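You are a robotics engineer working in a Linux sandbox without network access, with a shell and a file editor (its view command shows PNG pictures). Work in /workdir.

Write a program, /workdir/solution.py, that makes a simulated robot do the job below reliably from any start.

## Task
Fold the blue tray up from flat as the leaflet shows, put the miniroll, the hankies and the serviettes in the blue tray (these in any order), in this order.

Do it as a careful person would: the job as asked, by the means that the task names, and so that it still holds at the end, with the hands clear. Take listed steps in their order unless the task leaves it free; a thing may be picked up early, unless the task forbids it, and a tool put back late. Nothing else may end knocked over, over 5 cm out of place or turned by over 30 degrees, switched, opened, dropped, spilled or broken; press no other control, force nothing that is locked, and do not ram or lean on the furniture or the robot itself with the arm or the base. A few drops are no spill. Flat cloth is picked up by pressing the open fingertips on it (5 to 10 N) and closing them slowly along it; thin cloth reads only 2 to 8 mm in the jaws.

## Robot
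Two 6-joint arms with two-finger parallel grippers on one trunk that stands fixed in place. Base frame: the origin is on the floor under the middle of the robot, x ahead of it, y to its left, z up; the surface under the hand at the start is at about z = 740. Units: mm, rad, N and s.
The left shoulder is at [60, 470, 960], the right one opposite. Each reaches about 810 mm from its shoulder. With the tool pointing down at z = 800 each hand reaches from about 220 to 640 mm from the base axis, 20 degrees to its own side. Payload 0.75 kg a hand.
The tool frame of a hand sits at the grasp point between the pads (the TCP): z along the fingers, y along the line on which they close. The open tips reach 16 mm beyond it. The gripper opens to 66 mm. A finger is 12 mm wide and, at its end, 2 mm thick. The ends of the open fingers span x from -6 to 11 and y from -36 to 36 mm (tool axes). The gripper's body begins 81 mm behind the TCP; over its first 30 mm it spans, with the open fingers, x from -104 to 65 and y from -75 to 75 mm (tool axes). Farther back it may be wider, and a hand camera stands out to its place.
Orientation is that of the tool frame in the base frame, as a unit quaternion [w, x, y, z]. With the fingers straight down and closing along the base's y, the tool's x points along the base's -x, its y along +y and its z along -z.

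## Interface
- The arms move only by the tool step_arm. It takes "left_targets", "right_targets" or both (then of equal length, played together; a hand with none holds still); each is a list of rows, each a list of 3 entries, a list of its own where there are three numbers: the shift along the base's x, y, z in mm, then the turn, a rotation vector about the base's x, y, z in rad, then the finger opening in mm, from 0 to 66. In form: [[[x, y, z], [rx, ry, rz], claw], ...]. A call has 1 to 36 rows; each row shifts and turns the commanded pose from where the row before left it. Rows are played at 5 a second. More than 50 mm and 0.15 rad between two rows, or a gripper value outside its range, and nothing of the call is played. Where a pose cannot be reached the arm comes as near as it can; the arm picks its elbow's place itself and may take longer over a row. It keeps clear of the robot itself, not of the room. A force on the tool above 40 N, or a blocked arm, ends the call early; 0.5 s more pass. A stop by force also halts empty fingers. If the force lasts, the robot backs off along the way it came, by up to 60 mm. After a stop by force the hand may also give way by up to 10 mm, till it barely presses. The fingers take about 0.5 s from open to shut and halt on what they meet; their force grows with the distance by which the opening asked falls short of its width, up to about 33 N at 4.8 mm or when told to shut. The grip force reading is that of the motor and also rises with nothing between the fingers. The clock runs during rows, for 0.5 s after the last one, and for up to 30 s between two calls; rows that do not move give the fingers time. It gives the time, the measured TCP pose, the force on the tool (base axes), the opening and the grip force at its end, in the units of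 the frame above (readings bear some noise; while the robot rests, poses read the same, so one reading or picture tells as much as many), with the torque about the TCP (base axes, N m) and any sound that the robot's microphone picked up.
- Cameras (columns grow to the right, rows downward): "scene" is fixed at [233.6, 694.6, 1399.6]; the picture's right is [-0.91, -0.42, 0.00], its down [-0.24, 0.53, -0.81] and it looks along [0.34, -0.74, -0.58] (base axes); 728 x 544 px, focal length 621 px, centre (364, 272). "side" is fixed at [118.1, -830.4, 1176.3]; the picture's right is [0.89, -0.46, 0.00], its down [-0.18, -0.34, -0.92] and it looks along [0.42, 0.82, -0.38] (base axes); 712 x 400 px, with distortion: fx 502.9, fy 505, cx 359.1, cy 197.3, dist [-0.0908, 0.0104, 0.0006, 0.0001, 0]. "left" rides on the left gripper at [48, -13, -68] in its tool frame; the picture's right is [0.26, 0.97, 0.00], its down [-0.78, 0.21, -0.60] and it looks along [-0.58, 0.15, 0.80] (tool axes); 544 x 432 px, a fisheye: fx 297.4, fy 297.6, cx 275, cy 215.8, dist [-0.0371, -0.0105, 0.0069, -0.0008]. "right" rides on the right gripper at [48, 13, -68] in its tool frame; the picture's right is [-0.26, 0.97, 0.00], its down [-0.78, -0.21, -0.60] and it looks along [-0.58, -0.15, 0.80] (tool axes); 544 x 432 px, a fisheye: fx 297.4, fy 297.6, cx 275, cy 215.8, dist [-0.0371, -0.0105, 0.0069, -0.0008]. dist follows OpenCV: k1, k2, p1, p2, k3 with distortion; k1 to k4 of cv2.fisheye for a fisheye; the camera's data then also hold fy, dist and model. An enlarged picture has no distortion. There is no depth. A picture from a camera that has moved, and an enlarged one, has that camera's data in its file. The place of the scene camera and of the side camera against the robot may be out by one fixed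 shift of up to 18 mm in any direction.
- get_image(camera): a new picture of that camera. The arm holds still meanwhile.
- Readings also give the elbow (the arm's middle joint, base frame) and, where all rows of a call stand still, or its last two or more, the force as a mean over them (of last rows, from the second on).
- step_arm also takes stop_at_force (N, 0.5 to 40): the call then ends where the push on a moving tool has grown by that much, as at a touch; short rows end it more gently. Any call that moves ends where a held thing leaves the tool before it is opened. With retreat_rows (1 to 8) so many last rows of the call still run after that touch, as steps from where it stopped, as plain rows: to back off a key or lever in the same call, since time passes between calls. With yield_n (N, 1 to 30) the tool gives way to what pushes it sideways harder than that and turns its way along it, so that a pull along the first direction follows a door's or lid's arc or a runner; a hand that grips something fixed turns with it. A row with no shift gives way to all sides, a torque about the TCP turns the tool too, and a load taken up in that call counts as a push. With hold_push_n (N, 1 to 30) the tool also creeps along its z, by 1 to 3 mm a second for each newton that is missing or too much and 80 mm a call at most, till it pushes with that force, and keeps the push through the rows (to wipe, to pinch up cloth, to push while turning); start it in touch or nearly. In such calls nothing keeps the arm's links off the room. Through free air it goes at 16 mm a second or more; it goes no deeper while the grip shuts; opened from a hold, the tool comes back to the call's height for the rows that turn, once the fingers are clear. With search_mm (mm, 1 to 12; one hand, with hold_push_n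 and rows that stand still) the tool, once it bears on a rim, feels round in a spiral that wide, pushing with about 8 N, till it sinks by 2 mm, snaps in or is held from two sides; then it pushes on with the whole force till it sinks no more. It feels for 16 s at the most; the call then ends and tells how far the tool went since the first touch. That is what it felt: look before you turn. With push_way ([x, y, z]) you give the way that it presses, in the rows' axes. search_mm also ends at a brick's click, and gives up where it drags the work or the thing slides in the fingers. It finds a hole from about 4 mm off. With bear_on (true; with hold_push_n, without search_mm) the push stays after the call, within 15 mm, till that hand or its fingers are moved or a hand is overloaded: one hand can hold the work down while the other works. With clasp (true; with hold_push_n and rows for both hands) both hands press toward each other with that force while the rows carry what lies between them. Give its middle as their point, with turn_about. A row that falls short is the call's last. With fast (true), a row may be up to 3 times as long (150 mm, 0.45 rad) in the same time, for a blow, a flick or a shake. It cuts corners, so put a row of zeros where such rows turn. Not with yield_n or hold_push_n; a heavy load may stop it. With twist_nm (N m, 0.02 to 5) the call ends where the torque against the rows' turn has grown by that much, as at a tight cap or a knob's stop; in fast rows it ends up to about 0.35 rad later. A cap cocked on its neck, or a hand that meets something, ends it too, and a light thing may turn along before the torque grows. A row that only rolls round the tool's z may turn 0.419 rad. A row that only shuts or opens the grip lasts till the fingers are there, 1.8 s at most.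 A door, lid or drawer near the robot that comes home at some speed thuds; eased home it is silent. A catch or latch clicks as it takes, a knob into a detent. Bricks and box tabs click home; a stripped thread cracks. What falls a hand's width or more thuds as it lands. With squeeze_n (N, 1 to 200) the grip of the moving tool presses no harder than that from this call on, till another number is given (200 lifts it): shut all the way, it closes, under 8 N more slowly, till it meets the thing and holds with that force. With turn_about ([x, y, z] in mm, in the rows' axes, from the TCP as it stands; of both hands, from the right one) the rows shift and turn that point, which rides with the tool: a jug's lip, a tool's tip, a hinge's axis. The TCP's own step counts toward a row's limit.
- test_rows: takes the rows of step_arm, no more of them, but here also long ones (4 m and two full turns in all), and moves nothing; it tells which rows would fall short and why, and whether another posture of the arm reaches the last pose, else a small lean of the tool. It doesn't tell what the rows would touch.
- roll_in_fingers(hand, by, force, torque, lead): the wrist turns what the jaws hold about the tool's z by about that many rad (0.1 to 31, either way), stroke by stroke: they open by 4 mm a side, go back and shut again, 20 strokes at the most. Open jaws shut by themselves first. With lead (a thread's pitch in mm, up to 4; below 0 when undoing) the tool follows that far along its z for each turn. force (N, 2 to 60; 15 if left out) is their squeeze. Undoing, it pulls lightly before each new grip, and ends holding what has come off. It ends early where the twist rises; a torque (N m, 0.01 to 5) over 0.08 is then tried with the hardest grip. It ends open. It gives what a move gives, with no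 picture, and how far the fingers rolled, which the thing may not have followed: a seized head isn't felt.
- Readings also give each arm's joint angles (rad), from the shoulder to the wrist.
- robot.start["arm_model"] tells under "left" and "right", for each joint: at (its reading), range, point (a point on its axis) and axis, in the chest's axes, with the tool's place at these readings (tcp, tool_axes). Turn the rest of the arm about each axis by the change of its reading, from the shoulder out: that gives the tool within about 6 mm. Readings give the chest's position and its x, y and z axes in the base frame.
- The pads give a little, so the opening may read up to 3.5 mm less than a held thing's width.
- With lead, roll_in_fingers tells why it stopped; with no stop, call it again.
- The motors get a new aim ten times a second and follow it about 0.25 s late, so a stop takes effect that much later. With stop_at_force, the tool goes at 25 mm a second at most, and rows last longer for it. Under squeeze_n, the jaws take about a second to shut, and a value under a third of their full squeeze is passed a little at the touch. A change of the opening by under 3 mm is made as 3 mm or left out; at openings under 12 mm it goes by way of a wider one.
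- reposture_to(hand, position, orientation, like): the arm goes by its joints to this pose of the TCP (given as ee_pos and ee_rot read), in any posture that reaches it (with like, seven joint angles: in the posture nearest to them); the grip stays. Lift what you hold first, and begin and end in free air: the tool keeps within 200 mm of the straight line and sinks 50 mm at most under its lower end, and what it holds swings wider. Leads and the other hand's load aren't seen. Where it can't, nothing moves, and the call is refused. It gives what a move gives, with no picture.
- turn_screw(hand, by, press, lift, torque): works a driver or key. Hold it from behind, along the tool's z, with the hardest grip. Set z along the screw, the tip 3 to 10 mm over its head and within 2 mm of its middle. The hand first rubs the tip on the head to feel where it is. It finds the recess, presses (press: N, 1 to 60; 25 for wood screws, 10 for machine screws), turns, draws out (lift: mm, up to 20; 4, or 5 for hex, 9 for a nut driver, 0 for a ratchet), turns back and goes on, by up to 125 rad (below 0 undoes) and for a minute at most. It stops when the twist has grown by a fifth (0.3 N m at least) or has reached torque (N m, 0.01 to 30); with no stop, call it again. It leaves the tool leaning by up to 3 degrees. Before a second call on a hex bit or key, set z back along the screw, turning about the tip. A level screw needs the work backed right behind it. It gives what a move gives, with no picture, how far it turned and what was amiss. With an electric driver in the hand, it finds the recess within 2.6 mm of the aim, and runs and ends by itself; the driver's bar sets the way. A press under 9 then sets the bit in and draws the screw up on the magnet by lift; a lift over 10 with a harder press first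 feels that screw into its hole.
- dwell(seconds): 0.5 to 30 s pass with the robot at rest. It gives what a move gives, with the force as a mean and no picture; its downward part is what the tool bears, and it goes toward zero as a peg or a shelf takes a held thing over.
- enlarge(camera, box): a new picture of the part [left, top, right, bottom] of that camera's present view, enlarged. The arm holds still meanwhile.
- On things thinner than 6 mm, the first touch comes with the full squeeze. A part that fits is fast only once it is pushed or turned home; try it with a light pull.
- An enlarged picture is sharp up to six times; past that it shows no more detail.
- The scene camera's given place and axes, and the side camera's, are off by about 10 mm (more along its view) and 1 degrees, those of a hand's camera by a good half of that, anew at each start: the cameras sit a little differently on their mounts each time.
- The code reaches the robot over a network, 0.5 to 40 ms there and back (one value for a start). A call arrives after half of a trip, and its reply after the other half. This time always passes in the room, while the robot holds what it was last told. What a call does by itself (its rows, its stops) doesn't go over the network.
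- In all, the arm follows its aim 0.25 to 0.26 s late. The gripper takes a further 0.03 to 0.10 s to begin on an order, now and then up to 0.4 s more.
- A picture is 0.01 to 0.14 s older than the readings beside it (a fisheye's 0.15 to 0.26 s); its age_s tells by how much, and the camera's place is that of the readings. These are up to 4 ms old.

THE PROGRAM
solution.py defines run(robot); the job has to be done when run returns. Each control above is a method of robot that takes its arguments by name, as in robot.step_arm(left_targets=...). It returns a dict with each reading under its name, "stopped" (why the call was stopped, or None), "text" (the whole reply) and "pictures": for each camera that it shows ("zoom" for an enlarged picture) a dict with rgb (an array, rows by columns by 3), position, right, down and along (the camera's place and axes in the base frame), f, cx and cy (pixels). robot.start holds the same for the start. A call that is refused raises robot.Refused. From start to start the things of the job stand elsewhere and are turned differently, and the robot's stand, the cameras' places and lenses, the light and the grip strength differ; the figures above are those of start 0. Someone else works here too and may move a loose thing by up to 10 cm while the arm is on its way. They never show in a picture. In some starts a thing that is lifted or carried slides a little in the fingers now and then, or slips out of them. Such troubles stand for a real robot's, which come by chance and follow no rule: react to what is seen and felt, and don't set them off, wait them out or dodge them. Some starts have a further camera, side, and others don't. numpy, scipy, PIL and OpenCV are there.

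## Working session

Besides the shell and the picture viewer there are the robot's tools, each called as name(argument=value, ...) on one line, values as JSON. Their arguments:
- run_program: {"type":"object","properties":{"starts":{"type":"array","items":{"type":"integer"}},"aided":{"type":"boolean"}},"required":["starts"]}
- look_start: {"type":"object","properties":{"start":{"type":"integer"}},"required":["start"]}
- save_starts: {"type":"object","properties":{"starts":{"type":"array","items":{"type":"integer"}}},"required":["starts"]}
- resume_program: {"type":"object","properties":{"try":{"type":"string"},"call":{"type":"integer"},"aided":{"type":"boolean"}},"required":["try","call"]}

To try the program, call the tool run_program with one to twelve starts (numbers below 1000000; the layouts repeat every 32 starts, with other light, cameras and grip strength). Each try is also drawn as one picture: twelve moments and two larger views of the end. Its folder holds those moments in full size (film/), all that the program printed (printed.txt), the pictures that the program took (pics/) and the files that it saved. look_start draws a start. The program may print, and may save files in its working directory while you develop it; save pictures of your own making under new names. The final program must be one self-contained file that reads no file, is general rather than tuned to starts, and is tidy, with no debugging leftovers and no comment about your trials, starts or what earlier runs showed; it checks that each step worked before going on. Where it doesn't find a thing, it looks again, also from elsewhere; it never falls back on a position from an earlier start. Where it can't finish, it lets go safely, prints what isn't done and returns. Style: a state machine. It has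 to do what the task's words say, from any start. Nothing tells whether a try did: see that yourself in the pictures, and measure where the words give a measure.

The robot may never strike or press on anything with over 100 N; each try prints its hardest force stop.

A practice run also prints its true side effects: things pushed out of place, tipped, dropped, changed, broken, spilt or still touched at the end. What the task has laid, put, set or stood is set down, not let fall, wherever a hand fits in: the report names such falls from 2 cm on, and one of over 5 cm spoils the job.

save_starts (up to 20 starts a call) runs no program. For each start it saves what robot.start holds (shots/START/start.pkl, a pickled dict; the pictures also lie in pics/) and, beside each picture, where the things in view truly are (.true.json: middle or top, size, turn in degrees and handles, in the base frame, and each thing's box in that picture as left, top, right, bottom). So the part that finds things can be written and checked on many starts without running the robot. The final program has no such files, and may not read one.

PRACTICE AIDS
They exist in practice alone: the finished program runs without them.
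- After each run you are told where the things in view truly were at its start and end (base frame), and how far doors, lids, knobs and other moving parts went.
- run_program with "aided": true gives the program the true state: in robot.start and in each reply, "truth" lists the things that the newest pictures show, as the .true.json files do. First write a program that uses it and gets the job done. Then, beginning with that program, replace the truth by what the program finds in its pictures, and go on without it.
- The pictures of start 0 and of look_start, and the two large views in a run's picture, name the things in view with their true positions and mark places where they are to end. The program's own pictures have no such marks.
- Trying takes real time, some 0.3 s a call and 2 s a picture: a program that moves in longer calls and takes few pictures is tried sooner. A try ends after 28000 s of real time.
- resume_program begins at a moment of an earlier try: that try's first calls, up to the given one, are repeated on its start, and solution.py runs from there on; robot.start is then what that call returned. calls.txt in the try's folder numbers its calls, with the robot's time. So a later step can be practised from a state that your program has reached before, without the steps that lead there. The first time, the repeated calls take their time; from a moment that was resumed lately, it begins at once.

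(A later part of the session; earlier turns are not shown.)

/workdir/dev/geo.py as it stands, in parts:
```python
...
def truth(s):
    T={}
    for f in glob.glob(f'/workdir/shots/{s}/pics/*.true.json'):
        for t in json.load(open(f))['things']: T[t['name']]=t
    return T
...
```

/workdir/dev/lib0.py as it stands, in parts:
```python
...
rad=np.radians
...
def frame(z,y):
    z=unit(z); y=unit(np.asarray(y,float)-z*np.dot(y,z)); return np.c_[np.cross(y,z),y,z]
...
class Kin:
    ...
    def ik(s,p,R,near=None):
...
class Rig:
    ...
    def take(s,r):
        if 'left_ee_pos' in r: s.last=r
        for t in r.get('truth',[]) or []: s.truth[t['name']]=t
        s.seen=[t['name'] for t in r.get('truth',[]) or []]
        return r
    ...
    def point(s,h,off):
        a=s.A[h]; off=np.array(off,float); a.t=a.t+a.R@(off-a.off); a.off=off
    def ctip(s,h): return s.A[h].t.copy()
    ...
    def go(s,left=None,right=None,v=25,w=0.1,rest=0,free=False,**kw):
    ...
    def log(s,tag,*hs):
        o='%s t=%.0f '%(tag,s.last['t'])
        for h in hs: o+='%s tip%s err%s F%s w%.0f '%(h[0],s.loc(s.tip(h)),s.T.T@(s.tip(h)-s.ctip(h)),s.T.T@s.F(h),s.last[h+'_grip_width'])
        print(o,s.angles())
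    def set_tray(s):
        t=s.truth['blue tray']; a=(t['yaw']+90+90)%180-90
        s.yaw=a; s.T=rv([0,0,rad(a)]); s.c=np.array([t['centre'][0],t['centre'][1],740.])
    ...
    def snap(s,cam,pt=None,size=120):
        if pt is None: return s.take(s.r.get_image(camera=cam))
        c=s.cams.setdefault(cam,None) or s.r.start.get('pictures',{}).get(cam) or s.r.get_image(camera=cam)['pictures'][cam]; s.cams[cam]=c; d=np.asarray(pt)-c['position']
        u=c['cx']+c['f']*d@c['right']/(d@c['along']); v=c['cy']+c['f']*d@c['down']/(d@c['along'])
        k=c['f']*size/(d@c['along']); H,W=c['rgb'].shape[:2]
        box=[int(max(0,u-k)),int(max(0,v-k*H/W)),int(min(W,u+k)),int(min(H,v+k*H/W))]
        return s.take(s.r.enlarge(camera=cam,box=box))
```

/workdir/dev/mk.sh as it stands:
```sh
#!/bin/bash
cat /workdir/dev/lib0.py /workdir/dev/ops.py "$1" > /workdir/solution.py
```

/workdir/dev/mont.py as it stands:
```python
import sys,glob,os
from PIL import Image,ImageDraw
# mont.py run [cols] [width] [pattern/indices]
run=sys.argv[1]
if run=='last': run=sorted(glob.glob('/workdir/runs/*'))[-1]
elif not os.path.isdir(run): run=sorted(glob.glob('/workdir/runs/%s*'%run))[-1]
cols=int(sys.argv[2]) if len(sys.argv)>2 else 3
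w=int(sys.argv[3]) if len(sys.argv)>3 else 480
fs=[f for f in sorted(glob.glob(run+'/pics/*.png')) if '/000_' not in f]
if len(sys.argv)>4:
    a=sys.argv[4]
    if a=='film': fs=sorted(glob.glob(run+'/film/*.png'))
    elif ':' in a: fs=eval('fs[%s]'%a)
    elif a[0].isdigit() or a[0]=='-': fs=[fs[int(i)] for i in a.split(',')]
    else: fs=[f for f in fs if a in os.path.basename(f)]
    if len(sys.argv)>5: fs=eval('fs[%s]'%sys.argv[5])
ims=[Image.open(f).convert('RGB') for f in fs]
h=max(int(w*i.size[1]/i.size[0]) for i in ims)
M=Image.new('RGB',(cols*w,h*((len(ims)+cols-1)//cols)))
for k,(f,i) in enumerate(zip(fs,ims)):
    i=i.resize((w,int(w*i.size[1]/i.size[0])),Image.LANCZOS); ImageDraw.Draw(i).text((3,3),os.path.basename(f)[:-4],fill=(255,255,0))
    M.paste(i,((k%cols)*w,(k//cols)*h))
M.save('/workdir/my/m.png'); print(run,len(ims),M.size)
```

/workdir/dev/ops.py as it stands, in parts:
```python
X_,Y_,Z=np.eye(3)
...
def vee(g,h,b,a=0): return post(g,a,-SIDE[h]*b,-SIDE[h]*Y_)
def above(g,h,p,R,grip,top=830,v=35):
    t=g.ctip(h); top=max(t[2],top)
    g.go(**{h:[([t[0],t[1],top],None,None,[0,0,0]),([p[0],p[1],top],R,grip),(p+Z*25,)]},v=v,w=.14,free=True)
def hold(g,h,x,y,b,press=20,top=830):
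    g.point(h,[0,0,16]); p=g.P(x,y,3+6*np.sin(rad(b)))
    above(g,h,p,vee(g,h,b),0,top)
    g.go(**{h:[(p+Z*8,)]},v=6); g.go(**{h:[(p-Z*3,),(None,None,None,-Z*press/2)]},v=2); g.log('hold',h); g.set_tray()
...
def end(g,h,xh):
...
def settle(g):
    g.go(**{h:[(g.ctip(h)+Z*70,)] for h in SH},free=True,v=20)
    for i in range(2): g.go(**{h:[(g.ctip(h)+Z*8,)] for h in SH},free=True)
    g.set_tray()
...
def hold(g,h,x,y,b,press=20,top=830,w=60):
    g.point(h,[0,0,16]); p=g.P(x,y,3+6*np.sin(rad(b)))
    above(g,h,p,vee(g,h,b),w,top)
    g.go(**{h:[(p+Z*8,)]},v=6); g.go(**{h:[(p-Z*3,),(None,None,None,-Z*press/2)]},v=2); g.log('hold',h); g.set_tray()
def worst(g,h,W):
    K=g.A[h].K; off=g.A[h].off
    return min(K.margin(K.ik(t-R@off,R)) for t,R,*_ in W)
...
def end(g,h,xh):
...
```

resume_program(try="034_start0", call=134, aided=true)

```text
start 0: the program ran to its end; ended at 234 s after 22 calls; force stops 3, the hardest at 52 N; side effects: smp tray right inner is still touched; picture: runs/036_start0/film.png
truly, at the start (base frame, mm): blue tray middle [428.0, -38.0, 741.0], turned -92.0 degrees; miniroll middle [532.0, 359.0, 789.0], turned -37.0 degrees; blue tray inside top [432.0, -38.0, 743.0], turned -92.0 degrees; hankies middle [681.0, -271.0, 753.0], turned 89.0 degrees; serviettes middle [589.0, -413.0, 758.0], turned 93.0 degrees; blue tray left front ear middle [338.0, 101.0, 741.0], turned to 0.0 degrees (shut 90.0, open 0.0); blue tray right wall top middle [421.0, -212.0, 741.0], turned to 0.0 degrees (shut 90.0, open 0.0); blue tray right front ear middle [326.0, -168.0, 741.0], turned to 0.0 degrees (shut 90.0, open 0.0); blue tray right outer wall middle [422.0, -177.0, 741.0], turned to 0.0 degrees (shut 90.0, open 0.0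); blue tray left wall top middle [436.0, 137.0, 741.0], turned to 0.0 degrees (shut 90.0, open 0.0); blue tray right inner wall middle [419.0, -247.0, 741.0], turned to 0.0 degrees (shut 90.0, open 0.0); blue tray left outer wall middle [434.0, 102.0, 741.0], turned to 0.0 degrees (shut 90.0, open 0.0); blue tray left inner wall middle [437.0, 171.0, 741.0], turned to 0.0 degrees (shut 90.0, open 0.0); blue tray front wall middle [330.0, -33.0, 741.0], turned to 0.0 degrees (shut 90.0, open 0.0); blue tray right back ear middle [519.0, -176.0, 741.0], turned to 0.0 degrees (shut 90.0, open 0.0); blue tray left back ear middle [531.0, 93.0, 741.0], turned to 0.0 degrees (shut 90.0, open 0.0)
truly, at the end (base frame, mm): blue tray middle [404.0, -12.0, 741.0], turned -91.0 degrees; miniroll middle [532.0, 359.0, 789.0], turned -37.0 degrees; blue tray inside top [408.0, -12.0, 743.0], turned -91.0 degrees; hankies middle [681.0, -271.0, 753.0], turned 89.0 degrees; serviettes middle [589.0, -413.0, 758.0], turned 93.0 degrees; blue tray right inner wall middle [402.0, -129.0, 827.0], turned to 66.3 degrees (shut 90.0, open 0.0); blue tray right wall top middle [402.0, -149.0, 801.0], turned to 2.1 degrees (shut 90.0, open 0.0); blue tray back wall middle [479.0, -13.0, 772.0], turned to 75.2 degrees (shut 90.0, open 0.0); blue tray front wall middle [330.0, -11.0, 772.0], turned to 75.5 degrees (shut 90.0, open 0.0); blue tray right outer wall middle [402.0, -134.0, 770.0], turned to 64.2 degrees (shut 90.0, open 0.0); blue tray right back ear middle [448.0, -122.0, 778.0], turned to 81.2 degrees (shut 90.0, open 0.0); blue tray left outer wall middle [407.0, 128.0, 742.0], turned to 0.1 degrees (shut 90.0, open 0.0); blue tray right front ear middle [357.0, -121.0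, 778.0], turned to 81.3 degrees (shut 90.0, open 0.0); blue tray left back ear middle [484.0, 121.0, 770.0], turned to -5.7 degrees (shut 90.0, open 0.0); blue tray left front ear middle [326.0, 124.0, 769.0], turned to -12.4 degrees (shut 90.0, open 0.0); blue tray left wall top middle [408.0, 163.0, 742.0], turned to -0.0 degrees (shut 90.0, open 0.0)
truly, parts that move: blue tray left front ear turns from 90 (shut) to 0 (open) degrees: 0 at the start, -12.5 to 0 on the way, -12.4 at the end; blue tray right wall top turns from 90 (shut) to 0 (open) degrees: 0 at the start, 0 to 14 on the way, 2.1 at the end; blue tray right front ear turns from 90 (shut) to 0 (open) degrees: 0 at the start, 0 to 106.8 on the way, 81.3 at the end; blue tray right outer wall turns from 90 (shut) to 0 (open) degrees: 0 at the start, 0 to 94.7 on the way, 64.2 at the end; blue tray left wall top turns from 90 (shut) to 0 (open) degrees: 0 at the start, 0 to 0 on the way, -0 at the end; blue tray right inner wall turns from 90 (shut) to 0 (open) degrees: 0 at the start, 0 to 104.4 on the way, 66.3 at the end; blue tray left outer wall turns from 90 (shut) to 0 (open) degrees: 0 at the start, 0 to 0.7 on the way, 0.1 at the end; blue tray left inner wall turns from 90 (shut) to 0 (open) degrees: 0 at the start, -0.1 to 0 on the way, -0.1 at the end
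end15 t=218 r tip[   0.7 -208.7   58.3] err[ 0.7 -1.3 -0.2] F[-1.1 -3.1 -5.4] w0  fw=76.7 bw=75.2 lfe=-12.5 lbe=-5.8 rfe=79.3 rbe=77.4 row=12.3 rwt=11.9 riw=36.4 | [405.0, -37.0, 741.0] -94.0 t0
e1 t=222 r tip[   1.2 -143.6   82.5] err[ 1.2 -2.  -1.8] F[-5.7 -5.9  2.1] w65  fw=76.7 bw=75.1 lfe=-12.5 lbe=-5.8 rfe=79.3 rbe=77.4 row=54.9 rwt=14.0 riw=69.9 | [405.0, -37.0, 741.0] -94.0 t0
e2 t=224 r tip[   1.3 -109.7   64.9] err[ 1.3 -1.  -0. ] F[-5.4 -5.6  2.1] w65  fw=74.8 bw=72.6 lfe=-12.5 lbe=-5.8 rfe=84.4 rbe=83.8 row=73.8 rwt=13.7 riw=88.8 | [405.0, -37.0, 741.0] -94.0 t0
e3 t=226 r tip[  1.  -82.6  55.7] err[ 1.  11.7 12.9] F[-6.4 -5.2 17.8] w58  fw=74.7 bw=78.7 lfe=-12.5 lbe=-5.8 rfe=106.8 rbe=122.3 row=94.7 rwt=13.0 riw=87.1 | [405.0, -37.0, 741.0] -94.0 t0
   !! stopped in row 8 (right hand): the force on the tool passed its limit at 52 N (the readings are from after the stop); the commanded pose is now the measured one
e4 t=228 r tip[  1.9 -80.3  58.2] err[0. 0. 0.] F[-2.9 -7.5  0.9] w53  fw=74.8 bw=78.2 lfe=-12.5 lbe=-5.8 rfe=95.8 rbe=97.7 row=91.8 rwt=9.5 riw=94.3 | [405.0, -37.0, 742.0] -94.0 t0
   !! stopped in row 4 (right hand): the force on the tool passed its limit at 41 N (the readings are from after the stop); the commanded pose is now the measured one
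e5 t=230 r tip[  7.2 -82.7  60.4] err[0. 0. 0.] F[-0.3 -1.6  1.4] w37  fw=74.9 bw=77.6 lfe=-12.4 lbe=-5.7 rfe=98.5 rbe=99.5 row=92.2 rwt=5.0 riw=100.7 | [407.0, -32.0, 741.0] -92.0 t0
   !! stopped in row 9 (right hand): the force on the tool passed its limit at 43 N (the readings are from after the stop); the commanded pose is now the measured one
pinch t=232 r tip[  9.1 -85.4  58.2] err[0. 0. 0.] F[-4.4 -4.6  0.4] w38  fw=75.5 bw=76.9 lfe=-12.4 lbe=-5.7 rfe=91.4 rbe=91.1 row=89.3 rwt=8.0 riw=104.1 | [407.0, -31.0, 741.0] -92.0 t0
ended t=234  fw=75.5 bw=75.2 lfe=-12.4 lbe=-5.7 rfe=81.4 rbe=81.3 row=64.5 rwt=2.1 riw=66.4 | [404.0, -12.0, 741.0] -91.0 t0
```

```bash
cd /workdir; python3 dev/mont.py last 4 400 -8:
```

```text
/workdir/runs/036_start0 8 (1600, 634)
```

View /workdir/my/m.png

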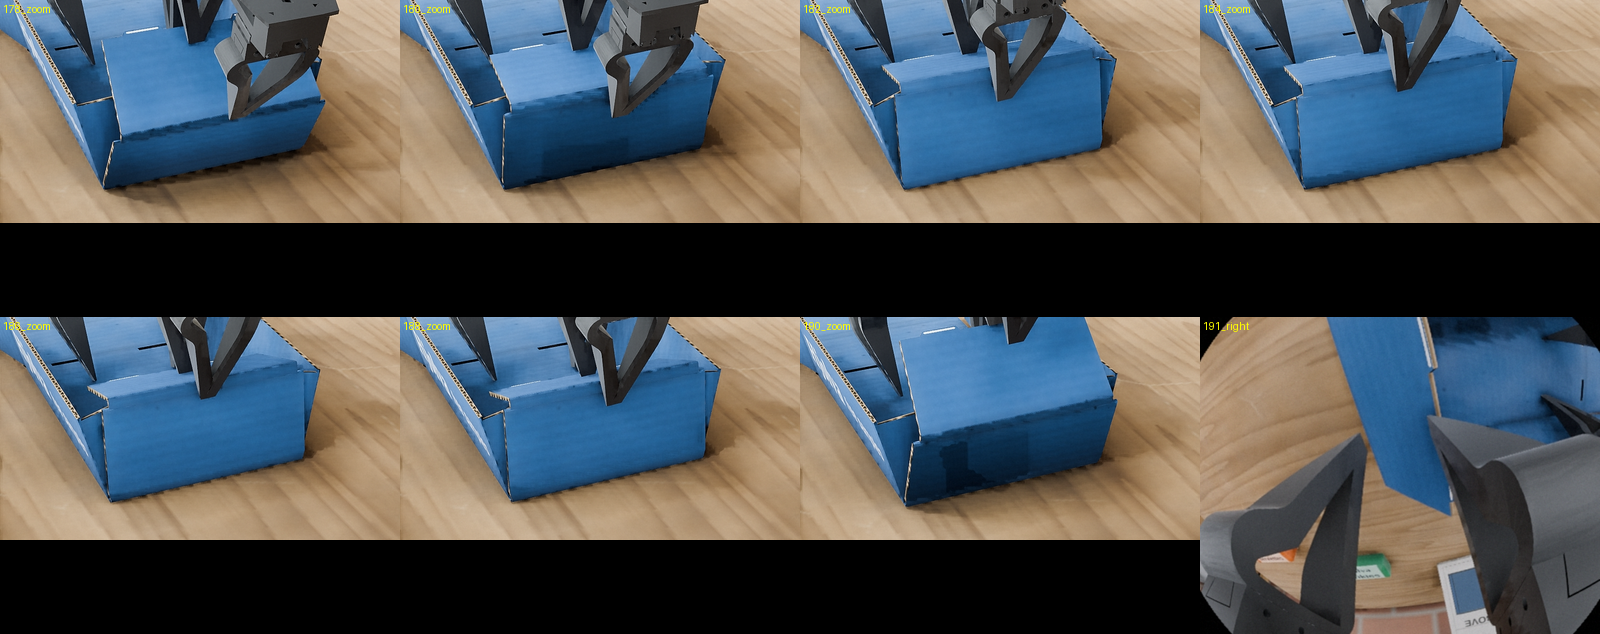

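```bash
cd /workdir
cat dev/e13.py; grep -v '!!' runs/031_start0/printed.txt | cut -c1-230 | head -40; grep -n "sweep\|more\|swept" runs/030_start0/printed.txt | cut -c1-200
```

```text
def run(robot):
    g=Rig(robot); settle(g); now=lambda n:g.truth['blue tray '+n]['now']
    hold(g,'left',10,30,24)
    hook(g,'right',-1,-65,14,now('front wall'))
    if now('front wall')<60: return
    g.go(left=[(None,None,None,[0,0,0]),(g.ctip('left')+Z*20,)]); g.set_tray()
    hold(g,'left',-10,30,24,top=760)
    hook(g,'right',1,-70,18,now('back wall'))
    g.snap('side',g.P(0,0,0),250)
    if now('back wall')<60: return
    for i in range(2):
        if crease4(g,'right',(0,-240),90,X_,'right inner wall')>11: break
    g.snap('side',g.P(0,0,0),250)
hold t=98 l tip[ 8.9 29.1  3.2] err[-1.1 -0.9  0.7] F[ 1.9 -3.6 20. ] w0  fw=16.2 bw=21.7 | [414.0, -46.0, 741.0] -92.0 t0
hook0 t=102 r tip[-138.3  -68.2    6.2] err[-2.3 -3.2  0.3] F[-1.7 -0.7  4.2] w66  fw=16.2 bw=21.7 | [414.0, -46.0, 741.0] -92.0 t0
hook50 t=106 r tip[-100.4  -64.7   41.1] err[-1.1  0.3  0.6] F[-9.5 -7.7  1.2] w66  fw=56.5 bw=21.7 | [414.0, -46.0, 741.0] -92.0 t0
hook95 t=108 r tip[-63.4 -62.1  49.3] err[ 1.9  2.9 -0.2] F[-10.6  -5.8   0.6] w66  fw=94.6 bw=21.7 | [414.0, -46.0, 741.0] -92.0 t0
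hookend t=110 r tip[-27.7 -62.8  29.7] err[-1.3  2.2  1.7] F[-11.1  -6.4  18.4] w66  fw=144.7 bw=21.7 lfe=-19.4 rfe=-19.4 | [414.0, -46.0, 741.0] -92.0 t0
more 147 t=110 r tip[-25.7 -62.8  27.5] err[ 0.7  2.2 -0.5] F[-11.9  -7.2  16.5] w66  fw=148.2 bw=21.7 lfe=-30.4 rfe=-30.4 | [414.0, -46.0, 741.0] -92.0 t0
hooked t=113  fw=76.4 bw=21.7 lfe=-12.6 rfe=-12.6 | [414.0, -46.0, 741.0] -92.0 t0
hold t=119 l tip[-8.5 29.3  3.2] err[ 1.5 -0.7  0.8] F[ 5.4 -6.3 18.9] w0  fw=76.3 bw=21.7 lfe=-12.6 rfe=-12.6 | [415.0, -46.0, 741.0] -92.0 t0
hook0 t=123 r tip[133.2 -71.6   9.3] err[-0.7 -1.6 -2.4] F[1.2 0.9 3.3] w66  fw=76.3 bw=21.6 lfe=-12.6 rfe~-12.6 | [415.0, -46.0, 741.0] -92.0 t0
hook50 t=127 r tip[ 94.8 -70.8  33.9] err[-4.5 -0.8 -6.6] F[14.   7.9 -5.9] w66  fw=76.3 bw=59.4 lfe=-12.6 rfe=-12.6 | [414.0, -46.0, 741.0] -92.0 t0
hook95 t=129 r tip[ 57.7 -72.   43.6] err[-7.6 -2.  -5.9] F[12.9  7.2 -5.4] w66  fw=76.2 bw=98.4 lfe=-12.6 rfe=-12.5 | [412.0, -47.0, 741.0] -93.0 t0
hookend t=131 r tip[ 27.7 -73.2  30.2] err[ 1.2 -3.2  2.2] F[ 7.7  1.2 14.8] w66  fw=76.1 bw=140.8 lfe=-12.6 lbe=-10.5 rfe=-12.5 rbe=-10.5 | [411.0, -47.0, 741.0] -94.0 t0
more 146 t=132 r tip[ 26.2 -73.   28.4] err[-0.3 -3.   0.4] F[ 7.   0.7 13.6] w66  fw=76.1 bw=143.7 lfe=-12.6 lbe=-18.5 rfe=-12.5 rbe=-18.5 | [411.0, -47.0, 741.0] -94.0 t0
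hooked t=134  fw=76.1 bw=74.9 lfe=-12.6 lbe=-5.9 rfe=-12.5 rbe=-5.9 | [411.0, -47.0, 741.0] -94.0 t0
right inner wall a0=-0.1 z-0.3 F6 (-3.2 0.0 6) (-0.7 0.6 3) (1.0 -0.0 3) r-3.2 dA-0.1 q-0.59 x-0.1 F-6,20 | w65.4 w65.4 [20 w64.2 F-12,21 a15.8] [40 w62.6 F-15,24 a40.2] -> 14.4 t=159 [411. -47.] -4.0
13:sweep45 t=96 r tip[-91.9 -63.2  40.1] err[10.6  1.8  2.7] F[-0.5 -0.1 -5.7] w0  fw=18.2 bw=21.6 | [424.0, -43.0, 741.0] -90.0 t0
14:sweep90 t=98 r tip[-51.6 -67.8  50.7] err[17.9 -2.8  1.3] F[-5.6 -6.6  1.8] w0  fw=18.2 bw=21.6 | [424.0, -43.0, 741.0] -90.0 t0
15:sweep135 t=100 r tip[-20.8 -71.   31.5] err[13.9 -6.  -6. ] F[-6.1 -5.4  1.4] w0  fw=18.2 bw=21.6 | [424.0, -43.0, 741.0] -90.0 t0
16:sweepend t=102 r tip[-16.1 -71.8   3.3] err[  4.1  -6.8 -11. ] F[-6.9 -7.1  8.2] w0  fw=18.1 bw=21.6 | [424.0, -42.0, 741.0] -90.0 t0
17:swept t=105  fw=18.1 bw=21.6 | [424.0, -42.0, 741.0] -90.0 t0
19:sweep45 t=119 r tip[107.  -74.9  37.6] err[ 4.4 -4.9  0.1] F[17.   6.3 -4.3] w0  fw=18.1 bw=57.1 | [422.0, -43.0, 741.0] -91.0 t0
20:sweep90 t=121 r tip[ 66.  -73.7  47.5] err[-3.5 -3.7 -1.9] F[12.8  3.  -0.3] w0  fw=18.1 bw=96.2 | [422.0, -43.0, 741.0] -91.0 t0
21:sweep135 t=122 r tip[ 30.4 -72.7  35.4] err[-4.3 -2.7 -2. ] F[15.2  7.5  1.3] w0  fw=18.1 bw=136.3 lbe=-2.7 rbe=-2.7 | [421.0, -43.0, 741.0] -92.0 t0
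22:sweepend t=124 r tip[ 25.9 -72.7  27. ] err[ 5.7 -2.7 12.7] F[ 4.9 -1.  23.3] w0  fw=18.1 bw=147.9 lbe=-28.9 rbe=-28.9 | [421.0, -43.0, 741.0] -92.0 t0
23:more t=125 r tip[ 21.9 -72.6  20.3] err[ 1.7 -2.6  5.9] F[ 6.   1.2 23.2] w0  fw=18.0 bw=157.6 lbe=-62.6 rbe=-62.6 | [421.0, -43.0, 741.0] -92.0 t0
24:more t=126 r tip[ 20.6 -72.7  17.5] err[ 0.4 -2.7  3.2] F[ 4.4  0.7 27.8] w0  fw=18.0 bw=161.5 lbe=-78.6 rbe=-78.6 | [421.0, -43.0, 741.0] -92.0 t0
25:more t=127 r tip[ 20.5 -72.7  17.4] err[ 0.3 -2.7  3.1] F[ 4.3  1.2 30.7] w0  fw=18.0 bw=161.6 lbe=-78.8 rbe=-78.7 | [421.0, -43.0, 741.0] -92.0 t0
26:swept t=131  fw=18.0 bw=89.6 lbe=-39.6 rbe=-39.6 | [421.0, -43.0, 741.0] -92.0 t0
```

```bash
cd /workdir; cat >> dev/ops.py <<'EOF'
def over(g,h,sx,y,b,a0,last,dw=0,r=52,k=.65):
    P=g.P; R=vee(g,h,b); sg=np.sign(R[:,1]@(g.T@X_))*sx
    g.point(h,[0,sg*33,16])
    at=lambda r,a,o=0:P(sx*(66.5+r*np.cos(rad(a))+o*np.sin(rad(a))),y,1.4+r*np.sin(rad(a))-o*np.cos(rad(a)))
    def ff(a,f=1):
        n=f*k*(36+2.4*a)/r; a=rad(a); return g.T@np.array([-sx*n*np.sin(a),0,n*np.cos(a)])
    o=at(r,a0-14); above(g,h,o+Z*10,R,66,830); g.go(**{h:[(o,)]},v=10)
    A=[a for a in (95,110,125,136) if a>a0+10]
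    g.go(**{h:[(at(r,a,3),None,None,ff(a,min(1,(a-a0)/60))) for a in A]},v=8); g.log('over136',h)
    g.go(**{h:[(at(r,last,3),None,None,ff(last)-Z*(last-136)*.3)]},v=3); g.log('overend',h)
    if dw: g.take(g.r.dwell(seconds=dw)); g.log('dwelt',h)
    else:
        for i in range(3): g.go(**{h:[(None,None,None,g.A[h].F-Z*1.5)]}); g.log('more',h)
    g.go(**{h:[(at(r,a,3),None,None,ff(a,f)) for a,f in ((135,.6),(115,.3),(100,.1),(85,0))]+[(at(r+5,72),),(at(r+5,72)+Z*30,)]},v=14); g.log('overed'); g.set_tray()
def ear2(g,h,sx,a0,b0,al=87,top=157,r=34,depth=18):
    sy=SIDE[h]; g.point(h,[0,0,16]); b1=max(b0,-12)
    def at(a,b,s,up=0,w=None):
        a,b=rad(a),rad(b); u=np.array([sx*np.cos(a),0,np.sin(a)]); n=np.array([-sx*np.sin(a),0,np.cos(a)])
        d=Y_*sy*np.cos(b)+n*np.sin(b)
        return (g.P(*(np.array([sx*66.5,sy*105,1.4])+u*(60-depth+up)+d*r)),g.T@frame(-u,np.cross(-u,s*d)),w)
    path=lambda s:[at(al,b,s) for b in np.linspace(b1,top,22)]
    def jump(s):
        q=np.array([g.A[h].K.ik(t-R@g.A[h].off,R) for t,R,_ in path(s)]); return abs(np.diff(q,axis=0)).max()
    s=min((1,-1),key=jump); print('ear',sx,s,'margin %.2f'%(worst(g,h,path(s))))
    R=at(al,b1,s)[1]; o=at(a0,b0,s,35)[0]; t=g.ctip(h); zt=max(t[2],o[2])
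    g.go(**{h:[([t[0],t[1],zt],),(o,R,44)]},v=30,w=.14,free=True)
    g.go(**{h:[(at(a0,b0,s)[0],),(path(s)[0][0],)]},v=12); g.log('earin',h)
    g.go(**{h:[(None,None,0)]},squeeze_n=20,rest=2); g.log('eargrip',h)
    g.go(**{h:path(s)},v=12,w=.145); g.log('eartop',h)
    g.go(**{h:[at(al,b,s) for b in np.linspace(top,90,10)[1:]]},v=12,w=.145)
    g.go(**{h:[(None,None,24)]},squeeze_n=200)
    g.go(**{h:[at(al,90,s,45)]},v=15); g.log('eared'); g.set_tray()
def rehold(g,h,x,y,b,w):
    g.go(**{h:[(None,None,None,[0,0,0]),(g.ctip(h)+Z*20,)]}); g.set_tray(); hold(g,h,x,y,b,top=760,w=w)
EOF
cat > dev/e17.py <<'EOF'
def run(robot):
    g=Rig(robot); settle(g); now=lambda n:g.truth['blue tray '+n]['now']
    hold(g,'left',26,35,24,w=26)
    over(g,'right',-1,-65,14,now('front wall'),147,dw=8)
    over(g,'right',-1,-65,14,now('front wall'),162)
    rehold(g,'left',-26,35,24,26)
    over(g,'right',1,-70,18,now('back wall'),162)
    rehold(g,'left',0,55,22,56); g.snap('side',g.P(0,0,0),250)
    ear2(g,'right',-1,now('front wall'),now('right front ear')); ear2(g,'right',1,now('back wall'),now('right back ear'))
    g.snap('right')
    if min(now('right front ear'),now('right back ear'))<60: return
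    end(g,'right',-X_)
    g.snap('right')
EOF
dev/mk.sh dev/e17.py
```

```text
(no output)
```

resume_program(try="031_start0", call=103, aided=true)

```text
start 0: the program ran to its end; ended at 263 s after 54 calls; force stops 2, the hardest at 40 N; side effects: smp tray back is still touched; picture: runs/037_start0/film.png
truly, at the start (base frame, mm): blue tray middle [428.0, -38.0, 741.0], turned -92.0 degrees; miniroll middle [532.0, 359.0, 789.0], turned -37.0 degrees; blue tray inside top [432.0, -38.0, 743.0], turned -92.0 degrees; hankies middle [681.0, -271.0, 753.0], turned 89.0 degrees; serviettes middle [589.0, -413.0, 758.0], turned 93.0 degrees; blue tray left front ear middle [338.0, 101.0, 741.0], turned to 0.0 degrees (shut 90.0, open 0.0); blue tray right wall top middle [421.0, -212.0, 741.0], turned to 0.0 degrees (shut 90.0, open 0.0); blue tray right front ear middle [326.0, -168.0, 741.0], turned to 0.0 degrees (shut 90.0, open 0.0); blue tray right outer wall middle [422.0, -177.0, 741.0], turned to 0.0 degrees (shut 90.0, open 0.0); blue tray left wall top middle [436.0, 137.0, 741.0], turned to 0.0 degrees (shut 90.0, open 0.0); blue tray right inner wall middle [419.0, -247.0, 741.0], turned to 0.0 degrees (shut 90.0, open 0.0); blue tray left outer wall middle [434.0, 102.0, 741.0], turned to 0.0 degrees (shut 90.0, open 0.0); blue tray left inner wall middle [437.0, 171.0, 741.0], turned to 0.0 degrees (shut 90.0, open 0.0); blue tray front wall middle [330.0, -33.0, 741.0], turned to 0.0 degrees (shut 90.0, open 0.0); blue tray right back ear middle [519.0, -176.0, 741.0], turned to 0.0 degrees (shut 90.0, open 0.0); blue tray left back ear middle [531.0, 93.0, 741.0], turned to 0.0 degrees (shut 90.0, open 0.0)
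truly, at the end (base frame, mm): blue tray middle [409.0, -49.0, 741.0], turned -83.0 degrees; miniroll middle [532.0, 359.0, 789.0], turned -37.0 degrees; blue tray inside top [413.0, -48.0, 743.0], turned -83.0 degrees; hankies middle [681.0, -271.0, 753.0], turned 89.0 degrees; serviettes middle [589.0, -413.0, 758.0], turned 93.0 degrees; blue tray left back ear middle [442.0, 68.0, 778.0], turned to -76.5 degrees (shut 90.0, open 0.0); blue tray back wall middle [445.0, -45.0, 751.0], turned to 162.1 degrees (shut 90.0, open 0.0); blue tray left outer wall middle [392.0, 90.0, 742.0], turned to 0.8 degrees (shut 90.0, open 0.0); blue tray right back ear middle [469.0, -154.0, 779.0], turned to -76.8 degrees (shut 90.0, open 0.0); blue tray right front ear middle [384.0, -164.0, 773.0], turned to 77.7 degrees (shut 90.0, open 0.0); blue tray front wall middle [342.0, -57.0, 773.0], turned to 88.3 degrees (shut 90.0, open 0.0); blue tray left wall top middle [388.0, 125.0, 742.0], turned to -0.0 degrees (shut 90.0, open 0.0); blue tray right outer wall middle [426.0, -188.0, 742.0], turned to 0.7 degrees (shut 90.0, open 0.0); blue tray left front ear middle [307.0, 67.0, 771.0], turned to -41.3 degrees (shut 90.0, open 0.0); blue tray right wall top middle [430.0, -223.0, 742.0], turned to 0.4 degrees (shut 90.0, open 0.0); blue tray left inner wall middle [384.0, 159.0, 743.0], turned to -0.1 degrees (shut 90.0, open 0.0)
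truly, parts that move: blue tray left front ear turns from 90 (shut) to 0 (open) degrees: 0 at the start, -78.8 to 0 on the way, -41.3 at the end; blue tray right wall top turns from 90 (shut) to 0 (open) degrees: 0 at the start, 0 to 0.7 on the way, 0.4 at the end; blue tray right front ear turns from 90 (shut) to 0 (open) degrees: 0 at the start, -78.8 to 150.9 on the way, 77.7 at the end; blue tray right outer wall turns from 90 (shut) to 0 (open) degrees: 0 at the start, 0 to 0.7 on the way, 0.7 at the end; blue tray left wall top turns from 90 (shut) to 0 (open) degrees: 0 at the start, 0 to 0 on the way, -0 at the end; blue tray right inner wall turns from 90 (shut) to 0 (open) degrees: 0 at the start, 0 to 14.4 on the way, 14.4 at the end; blue tray left outer wall turns from 90 (shut) to 0 (open) degrees: 0 at the start, 0 to 0.8 on the way, 0.8 at the end; blue tray left inner wall turns from 90 (shut) to 0 (open) degrees: 0 at the start, -0.1 to 0 on the way, -0.1 at the end
 16.  -72.   19.7] err[-2.  -2.  -0.6] F[ 6.6  5.1 23.1] w66  fw=86.0 bw=160.6 lfe=-41.3 lbe=-73.3 rfe=-41.3 rbe=-73.3 riw=14.4 | [401.0, -37.0, 741.0] -95.0 t0
more t=218 r tip[ 15.5 -72.2  18.7] err[-2.5 -2.2 -1.6] F[ 5.8  3.7 23.9] w66  fw=85.7 bw=161.4 lfe=-41.3 lbe=-78.1 rfe=-41.3 rbe=-78.1 riw=14.4 | [401.0, -37.0, 741.0] -95.0 t0
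more t=219 r tip[ 15.4 -72.2  18.7] err[-2.6 -2.2 -1.6] F[ 7.5  4.6 26.3] w66  fw=85.6 bw=161.5 lfe=-41.3 lbe=-78.8 rfe=-41.3 rbe=-78.8 riw=14.4 | [401.0, -37.0, 741.0] -95.0 t0
more t=220 r tip[ 15.2 -72.3  18.3] err[-2.8 -2.3 -2. ] F[ 4.6  2.5 29.1] w66  fw=85.6 bw=161.8 lfe=-41.3 lbe=-78.8 rfe=-41.3 rbe=-78.8 riw=14.4 | [401.0, -37.0, 741.0] -95.0 t0
   !! stopped in row 4 (left hand): the force on the tool passed its limit at 40 N (the readings are from after the stop); the commanded pose is now the measured one
overed t=221  fw=85.6 bw=158.5 lfe=-41.3 lbe=-72.5 rfe=-41.3 rbe=-72.5 riw=14.4 | [400.0, -37.0, 741.0] -95.0 t0
hold t=227 l tip[ 5.8 51.9 12.2] err[ 5.8 -3.1  9.9] F[ 2.6 -2.8 27.1] w56  fw=84.1 bw=161.9 lfe=-41.3 lbe=-73.5 rfe=-41.3 rbe=-73.5 riw=14.4 | [400.0, -37.0, 741.0] -95.0 t0
ear -1 -1 margin 0.24
earin t=230 r tip[ -74.5 -137.9   44.7] err[1.2 0.4 1.8] F[-3.5 -5.6  1.6] w44  fw=84.3 bw=162.4 lfe=-41.3 lbe=-77.1 rfe=-34.4 rbe=-77.1 riw=14.4 | [400.0, -37.0, 741.0] -95.0 t0
eargrip t=233 r tip[ -74.5 -136.8   44.1] err[1.3 1.5 1.2] F[-1.  -0.2  1.7] w2  fw=88.1 bw=162.3 lfe=-41.3 lbe=-77.2 rfe=-9.0 rbe=-77.2 riw=14.4 | [400.0, -37.0, 741.0] -95.0 t0
eartop t=238 r tip[-53.2 -75.3  44.1] err[ 2.2 -1.6  0.1] F[-1.1 -3.4  6.7] w2  fw=88.2 bw=162.3 lfe=-41.3 lbe=-77.2 rfe=150.9 rbe=-77.2 riw~14.4 | [400.0, -37.0, 741.0] -95.0 t0
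eared t=242  fw=87.3 bw=162.3 lfe=-41.3 lbe=-77.2 rfe=77.8 rbe=-77.2 riw=14.4 | [400.0, -37.0, 741.0] -95.0 t0
ear 1 1 margin 0.40
earin t=248 r tip[  54.1 -106.8   54.7] err[-21.7  31.5  11.8] F[-16.6  -1.7  16.6] w42  fw=88.3 bw=159.4 lfe=-41.3 lbe=-76.2 rfe=77.8 rbe=-73.5 riw=14.4 | [423.0, -42.0, 741.0] -79.0 t0
eargrip t=254 r tip[  65.4 -109.5   53.1] err[-10.3  28.8  10.1] F[-1.6  8.1 11. ] w0  fw=88.3 bw=159.3 lfe=-41.3 lbe=-74.9 rfe=77.7 rbe=-70.9 riw=14.4 | [415.0, -48.0, 741.0] -80.0 t0
eartop t=259 r tip[ 55.3 -74.3  40.9] err[-0.2 -0.6 -3.1] F[-7.6 -6.8  2.2] w0  fw=88.3 bw=161.9 lfe=-41.3 lbe=-75.8 rfe=77.7 rbe=-76.1 riw~14.4 | [409.0, -49.0, 741.0] -83.0 t0
eared t=263  fw=88.3 bw=162.1 lfe=-41.3 lbe=-76.5 rfe=77.7 rbe=-76.8 riw~14.4 | [409.0, -49.0, 741.0] -83.0 t0
```

```bash
cd /workdir; cut -c1-200 runs/037*/printed.txt | head -36; python3 dev/mont.py last 4 400 -11:
```

```text
hold t=167 l tip[26.9 33.5  3. ] err[ 0.9 -1.5  0.5] F[ 1.4 -1.5 22.7] w26  fw=75.7 bw=74.4 lfe=-12.5 lbe=-5.8 rfe~-12.5 rbe=-5.8 riw=14.4 | [404.0, -37.0, 741.0] -94.0 t0
over136 t=180 r tip[-27.9 -66.2  36.1] err[ 3.3 -1.2 -3.5] F[-8.7 -4.2  4.4] w66  fw=139.5 bw=74.4 lfe=-13.1 lbe=-5.8 rfe=-13.1 rbe=-5.8 riw=14.4 | [404.0, -37.0, 741.0] -94.0 t0
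overend t=181 r tip[-22.4 -66.   28.4] err[ 2.1 -1.  -3.8] F[-8.7 -4.8 17. ] w66  fw=149.2 bw=74.4 lfe=-34.2 lbe=-5.8 rfe=-34.2 rbe=-5.8 riw=14.4 | [404.0, -37.0, 741.0] -94.0 t0
dwelt t=190 r tip[-20.7 -65.9  25.9] err[ 3.9 -0.9 -6.4] F[-4.9  0.3  9.5] w66  fw=153.2 bw=74.4 lfe=-52.5 lbe=-5.8 rfe=-52.5 rbe=-5.8 riw=14.4 | [404.0, -37.0, 741.0] -94.0 t0
overed t=192  fw=90.8 bw=74.4 lfe=-27.1 lbe=-5.8 rfe=-27.1 rbe=-5.8 riw~14.4 | [404.0, -37.0, 741.0] -94.0 t0
over136 t=197 r tip[-29.5 -66.6  36.6] err[ 1.7 -1.6 -3.1] F[-6.5 -4.4  4.3] w66  fw=137.7 bw=74.4 lfe=-27.1 lbe=-5.8 rfe=-27.1 rbe=-5.8 riw=14.4 | [404.0, -37.0, 741.0] -94.0 t0
overend t=199 r tip[-18.1 -66.8  18.2] err[-0.1 -1.8 -2.1] F[-9.7 -8.2 28.6] w66  fw=161.6 bw=74.4 lfe=-78.8 lbe=-5.8 rfe=-78.8 rbe=-5.8 riw=14.4 | [404.0, -37.0, 741.0] -94.0 t0
more t=200 r tip[-18.  -66.7  18. ] err[-0.1 -1.7 -2.3] F[-11.6  -9.2  30.5] w66  fw=161.9 bw=74.4 lfe=-78.8 lbe=-5.8 rfe=-78.8 rbe=-5.8 riw=14.4 | [404.0, -37.0, 741.0] -94.0 t0
more t=200 r tip[-17.8 -66.7  17.7] err[ 0.2 -1.7 -2.6] F[-6.6 -5.2 35.7] w66  fw=162.1 bw=74.4 lfe=-78.8 lbe=-5.8 rfe=-78.8 rbe=-5.8 riw=14.4 | [404.0, -37.0, 741.0] -94.0 t0
   !! stopped in row 1 (right hand): the force on the tool passed its limit at 40 N (the readings are from after the stop); the commanded pose is now the measured one
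more t=202 r tip[-18.8 -66.8  19.7] err[0. 0. 0.] F[-2.8 -3.   7.8] w66  fw=160.2 bw=74.4 lfe=-76.9 lbe=-5.8 rfe=-76.9 rbe=-5.8 riw=14.4 | [404.0, -37.0, 741.0] -94.0 t0
overed t=204  fw=95.0 bw=74.4 lfe=-41.4 lbe=-5.8 rfe=-41.4 rbe=-5.8 riw~14.4 | [404.0, -37.0, 741.0] -94.0 t0
hold t=210 l tip[-26.2  35.9   3.2] err[-0.2  0.9  0.8] F[ 1.2 -2.7 10.8] w26  fw=91.6 bw=74.4 lfe=-41.3 lbe=-5.8 rfe=-41.3 rbe=-5.8 riw~14.4 | [404.0, -36.0, 741.0] -94.0 t0
over136 t=216 r tip[ 26.4 -71.9  37.3] err[-4.7 -1.9 -2.4] F[ 8.7  4.8 -0.5] w66  fw=91.5 bw=137.9 lfe=-41.3 lbe=-7.7 rfe=-41.3 rbe=-7.7 riw=14.4 | [401.0, -37.0, 741.0] -95.0 t0
overend t=218 r tip[ 16.  -72.   19.7] err[-2.  -2.  -0.6] F[ 6.6  5.1 23.1] w66  fw=86.0 bw=160.6 lfe=-41.3 lbe=-73.3 rfe=-41.3 rbe=-73.3 riw=14.4 | [401.0, -37.0, 741.0] -95.0 t0
more t=218 r tip[ 15.5 -72.2  18.7] err[-2.5 -2.2 -1.6] F[ 5.8  3.7 23.9] w66  fw=85.7 bw=161.4 lfe=-41.3 lbe=-78.1 rfe=-41.3 rbe=-78.1 riw=14.4 | [401.0, -37.0, 741.0] -95.0 t0
more t=219 r tip[ 15.4 -72.2  18.7] err[-2.6 -2.2 -1.6] F[ 7.5  4.6 26.3] w66  fw=85.6 bw=161.5 lfe=-41.3 lbe=-78.8 rfe=-41.3 rbe=-78.8 riw=14.4 | [401.0, -37.0, 741.0] -95.0 t0
more t=220 r tip[ 15.2 -72.3  18.3] err[-2.8 -2.3 -2. ] F[ 4.6  2.5 29.1] w66  fw=85.6 bw=161.8 lfe=-41.3 lbe=-78.8 rfe=-41.3 rbe=-78.8 riw=14.4 | [401.0, -37.0, 741.0] -95.0 t0
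   !! stopped in row 4 (left hand): the force on the tool passed its limit at 40 N (the readings are from after the stop); the commanded pose is now the measured one
overed t=221  fw=85.6 bw=158.5 lfe=-41.3 lbe=-72.5 rfe=-41.3 rbe=-72.5 riw=14.4 | [400.0, -37.0, 741.0] -95.0 t0
hold t=227 l tip[ 5.8 51.9 12.2] err[ 5.8 -3.1  9.9] F[ 2.6 -2.8 27.1] w56  fw=84.1 bw=161.9 lfe=-41.3 lbe=-73.5 rfe=-41.3 rbe=-73.5 riw=14.4 | [400.0, -37.0, 741.0] -95.0 t0
ear -1 -1 margin 0.24
earin t=230 r tip[ -74.5 -137.9   44.7] err[1.2 0.4 1.8] F[-3.5 -5.6  1.6] w44  fw=84.3 bw=162.4 lfe=-41.3 lbe=-77.1 rfe=-34.4 rbe=-77.1 riw=14.4 | [400.0, -37.0, 741.0] -95.0 t0
eargrip t=233 r tip[ -74.5 -136.8   44.1] err[1.3 1.5 1.2] F[-1.  -0.2  1.7] w2  fw=88.1 bw=162.3 lfe=-41.3 lbe=-77.2 rfe=-9.0 rbe=-77.2 riw=14.4 | [400.0, -37.0, 741.0] -95.0 t0
eartop t=238 r tip[-53.2 -75.3  44.1] err[ 2.2 -1.6  0.1] F[-1.1 -3.4  6.7] w2  fw=88.2 bw=162.3 lfe=-41.3 lbe=-77.2 rfe=150.9 rbe=-77.2 riw~14.4 | [400.0, -37.0, 741.0] -95.0 t0
eared t=242  fw=87.3 bw=162.3 lfe=-41.3 lbe=-77.2 rfe=77.8 rbe=-77.2 riw=14.4 | [400.0, -37.0, 741.0] -95.0 t0
ear 1 1 margin 0.40
earin t=248 r tip[  54.1 -106.8   54.7] err[-21.7  31.5  11.8] F[-16.6  -1.7  16.6] w42  fw=88.3 bw=159.4 lfe=-41.3 lbe=-76.2 rfe=77.8 rbe=-73.5 riw=14.4 | [423.0, -42.0, 741.0] -79.0 t0
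eargrip t=254 r tip[  65.4 -109.5   53.1] err[-10.3  28.8  10.1] F[-1.6  8.1 11. ] w0  fw=88.3 bw=159.3 lfe=-41.3 lbe=-74.9 rfe=77.7 rbe=-70.9 riw=14.4 | [415.0, -48.0, 741.0] -80.0 t0
eartop t=259 r tip[ 55.3 -74.3  40.9] err[-0.2 -0.6 -3.1] F[-7.6 -6.8  2.2] w0  fw=88.3 bw=161.9 lfe=-41.3 lbe=-75.8 rfe=77.7 rbe=-76.1 riw~14.4 | [409.0, -49.0, 741.0] -83.0 t0
eared t=263  fw=88.3 bw=162.1 lfe=-41.3 lbe=-76.5 rfe=77.7 rbe=-76.8 riw~14.4 | [409.0, -49.0, 741.0] -83.0 t0
/workdir/runs/037_start0 4 (1600, 317)
```

View /workdir/my/m.png

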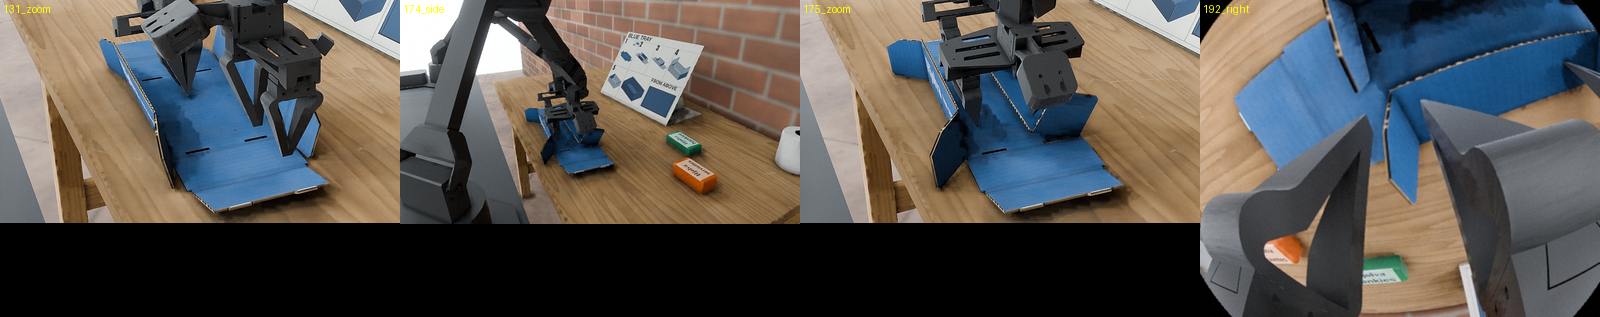

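```bash
cd /workdir
ls runs/037_start0/film; python3 dev/mont.py last 4 480 film; sed -n 118,140p runs/037_start0/calls.txt | tr '\n' ';'
```

```text
00_159s.png
01_175s.png
02_175s.png
03_190s.png
04_200s.png
05_212s.png
06_212s.png
07_223s.png
08_238s.png
09_254s.png
10_254s.png
11_263s.png
/workdir/runs/037_start0 12 (1920, 900)
118 194.8 s step_arm;119 196.9 s step_arm;120 199.0 s step_arm;121 199.7 s step_arm;122 200.5 s step_arm;123 201.6 s step_arm;124 204.1 s step_arm;125 205.0 s step_arm;126 206.3 s step_arm;127 207.4 s step_arm;128 210.0 s step_arm;129 211.7 s step_arm;130 213.0 s step_arm;131 215.5 s step_arm;132 217.7 s step_arm;133 218.4 s step_arm;134 219.1 s step_arm;135 219.8 s step_arm;136 221.0 s step_arm;137 222.0 s step_arm;138 223.1 s step_arm;139 224.2 s step_arm;140 226.7 s step_arm;
```

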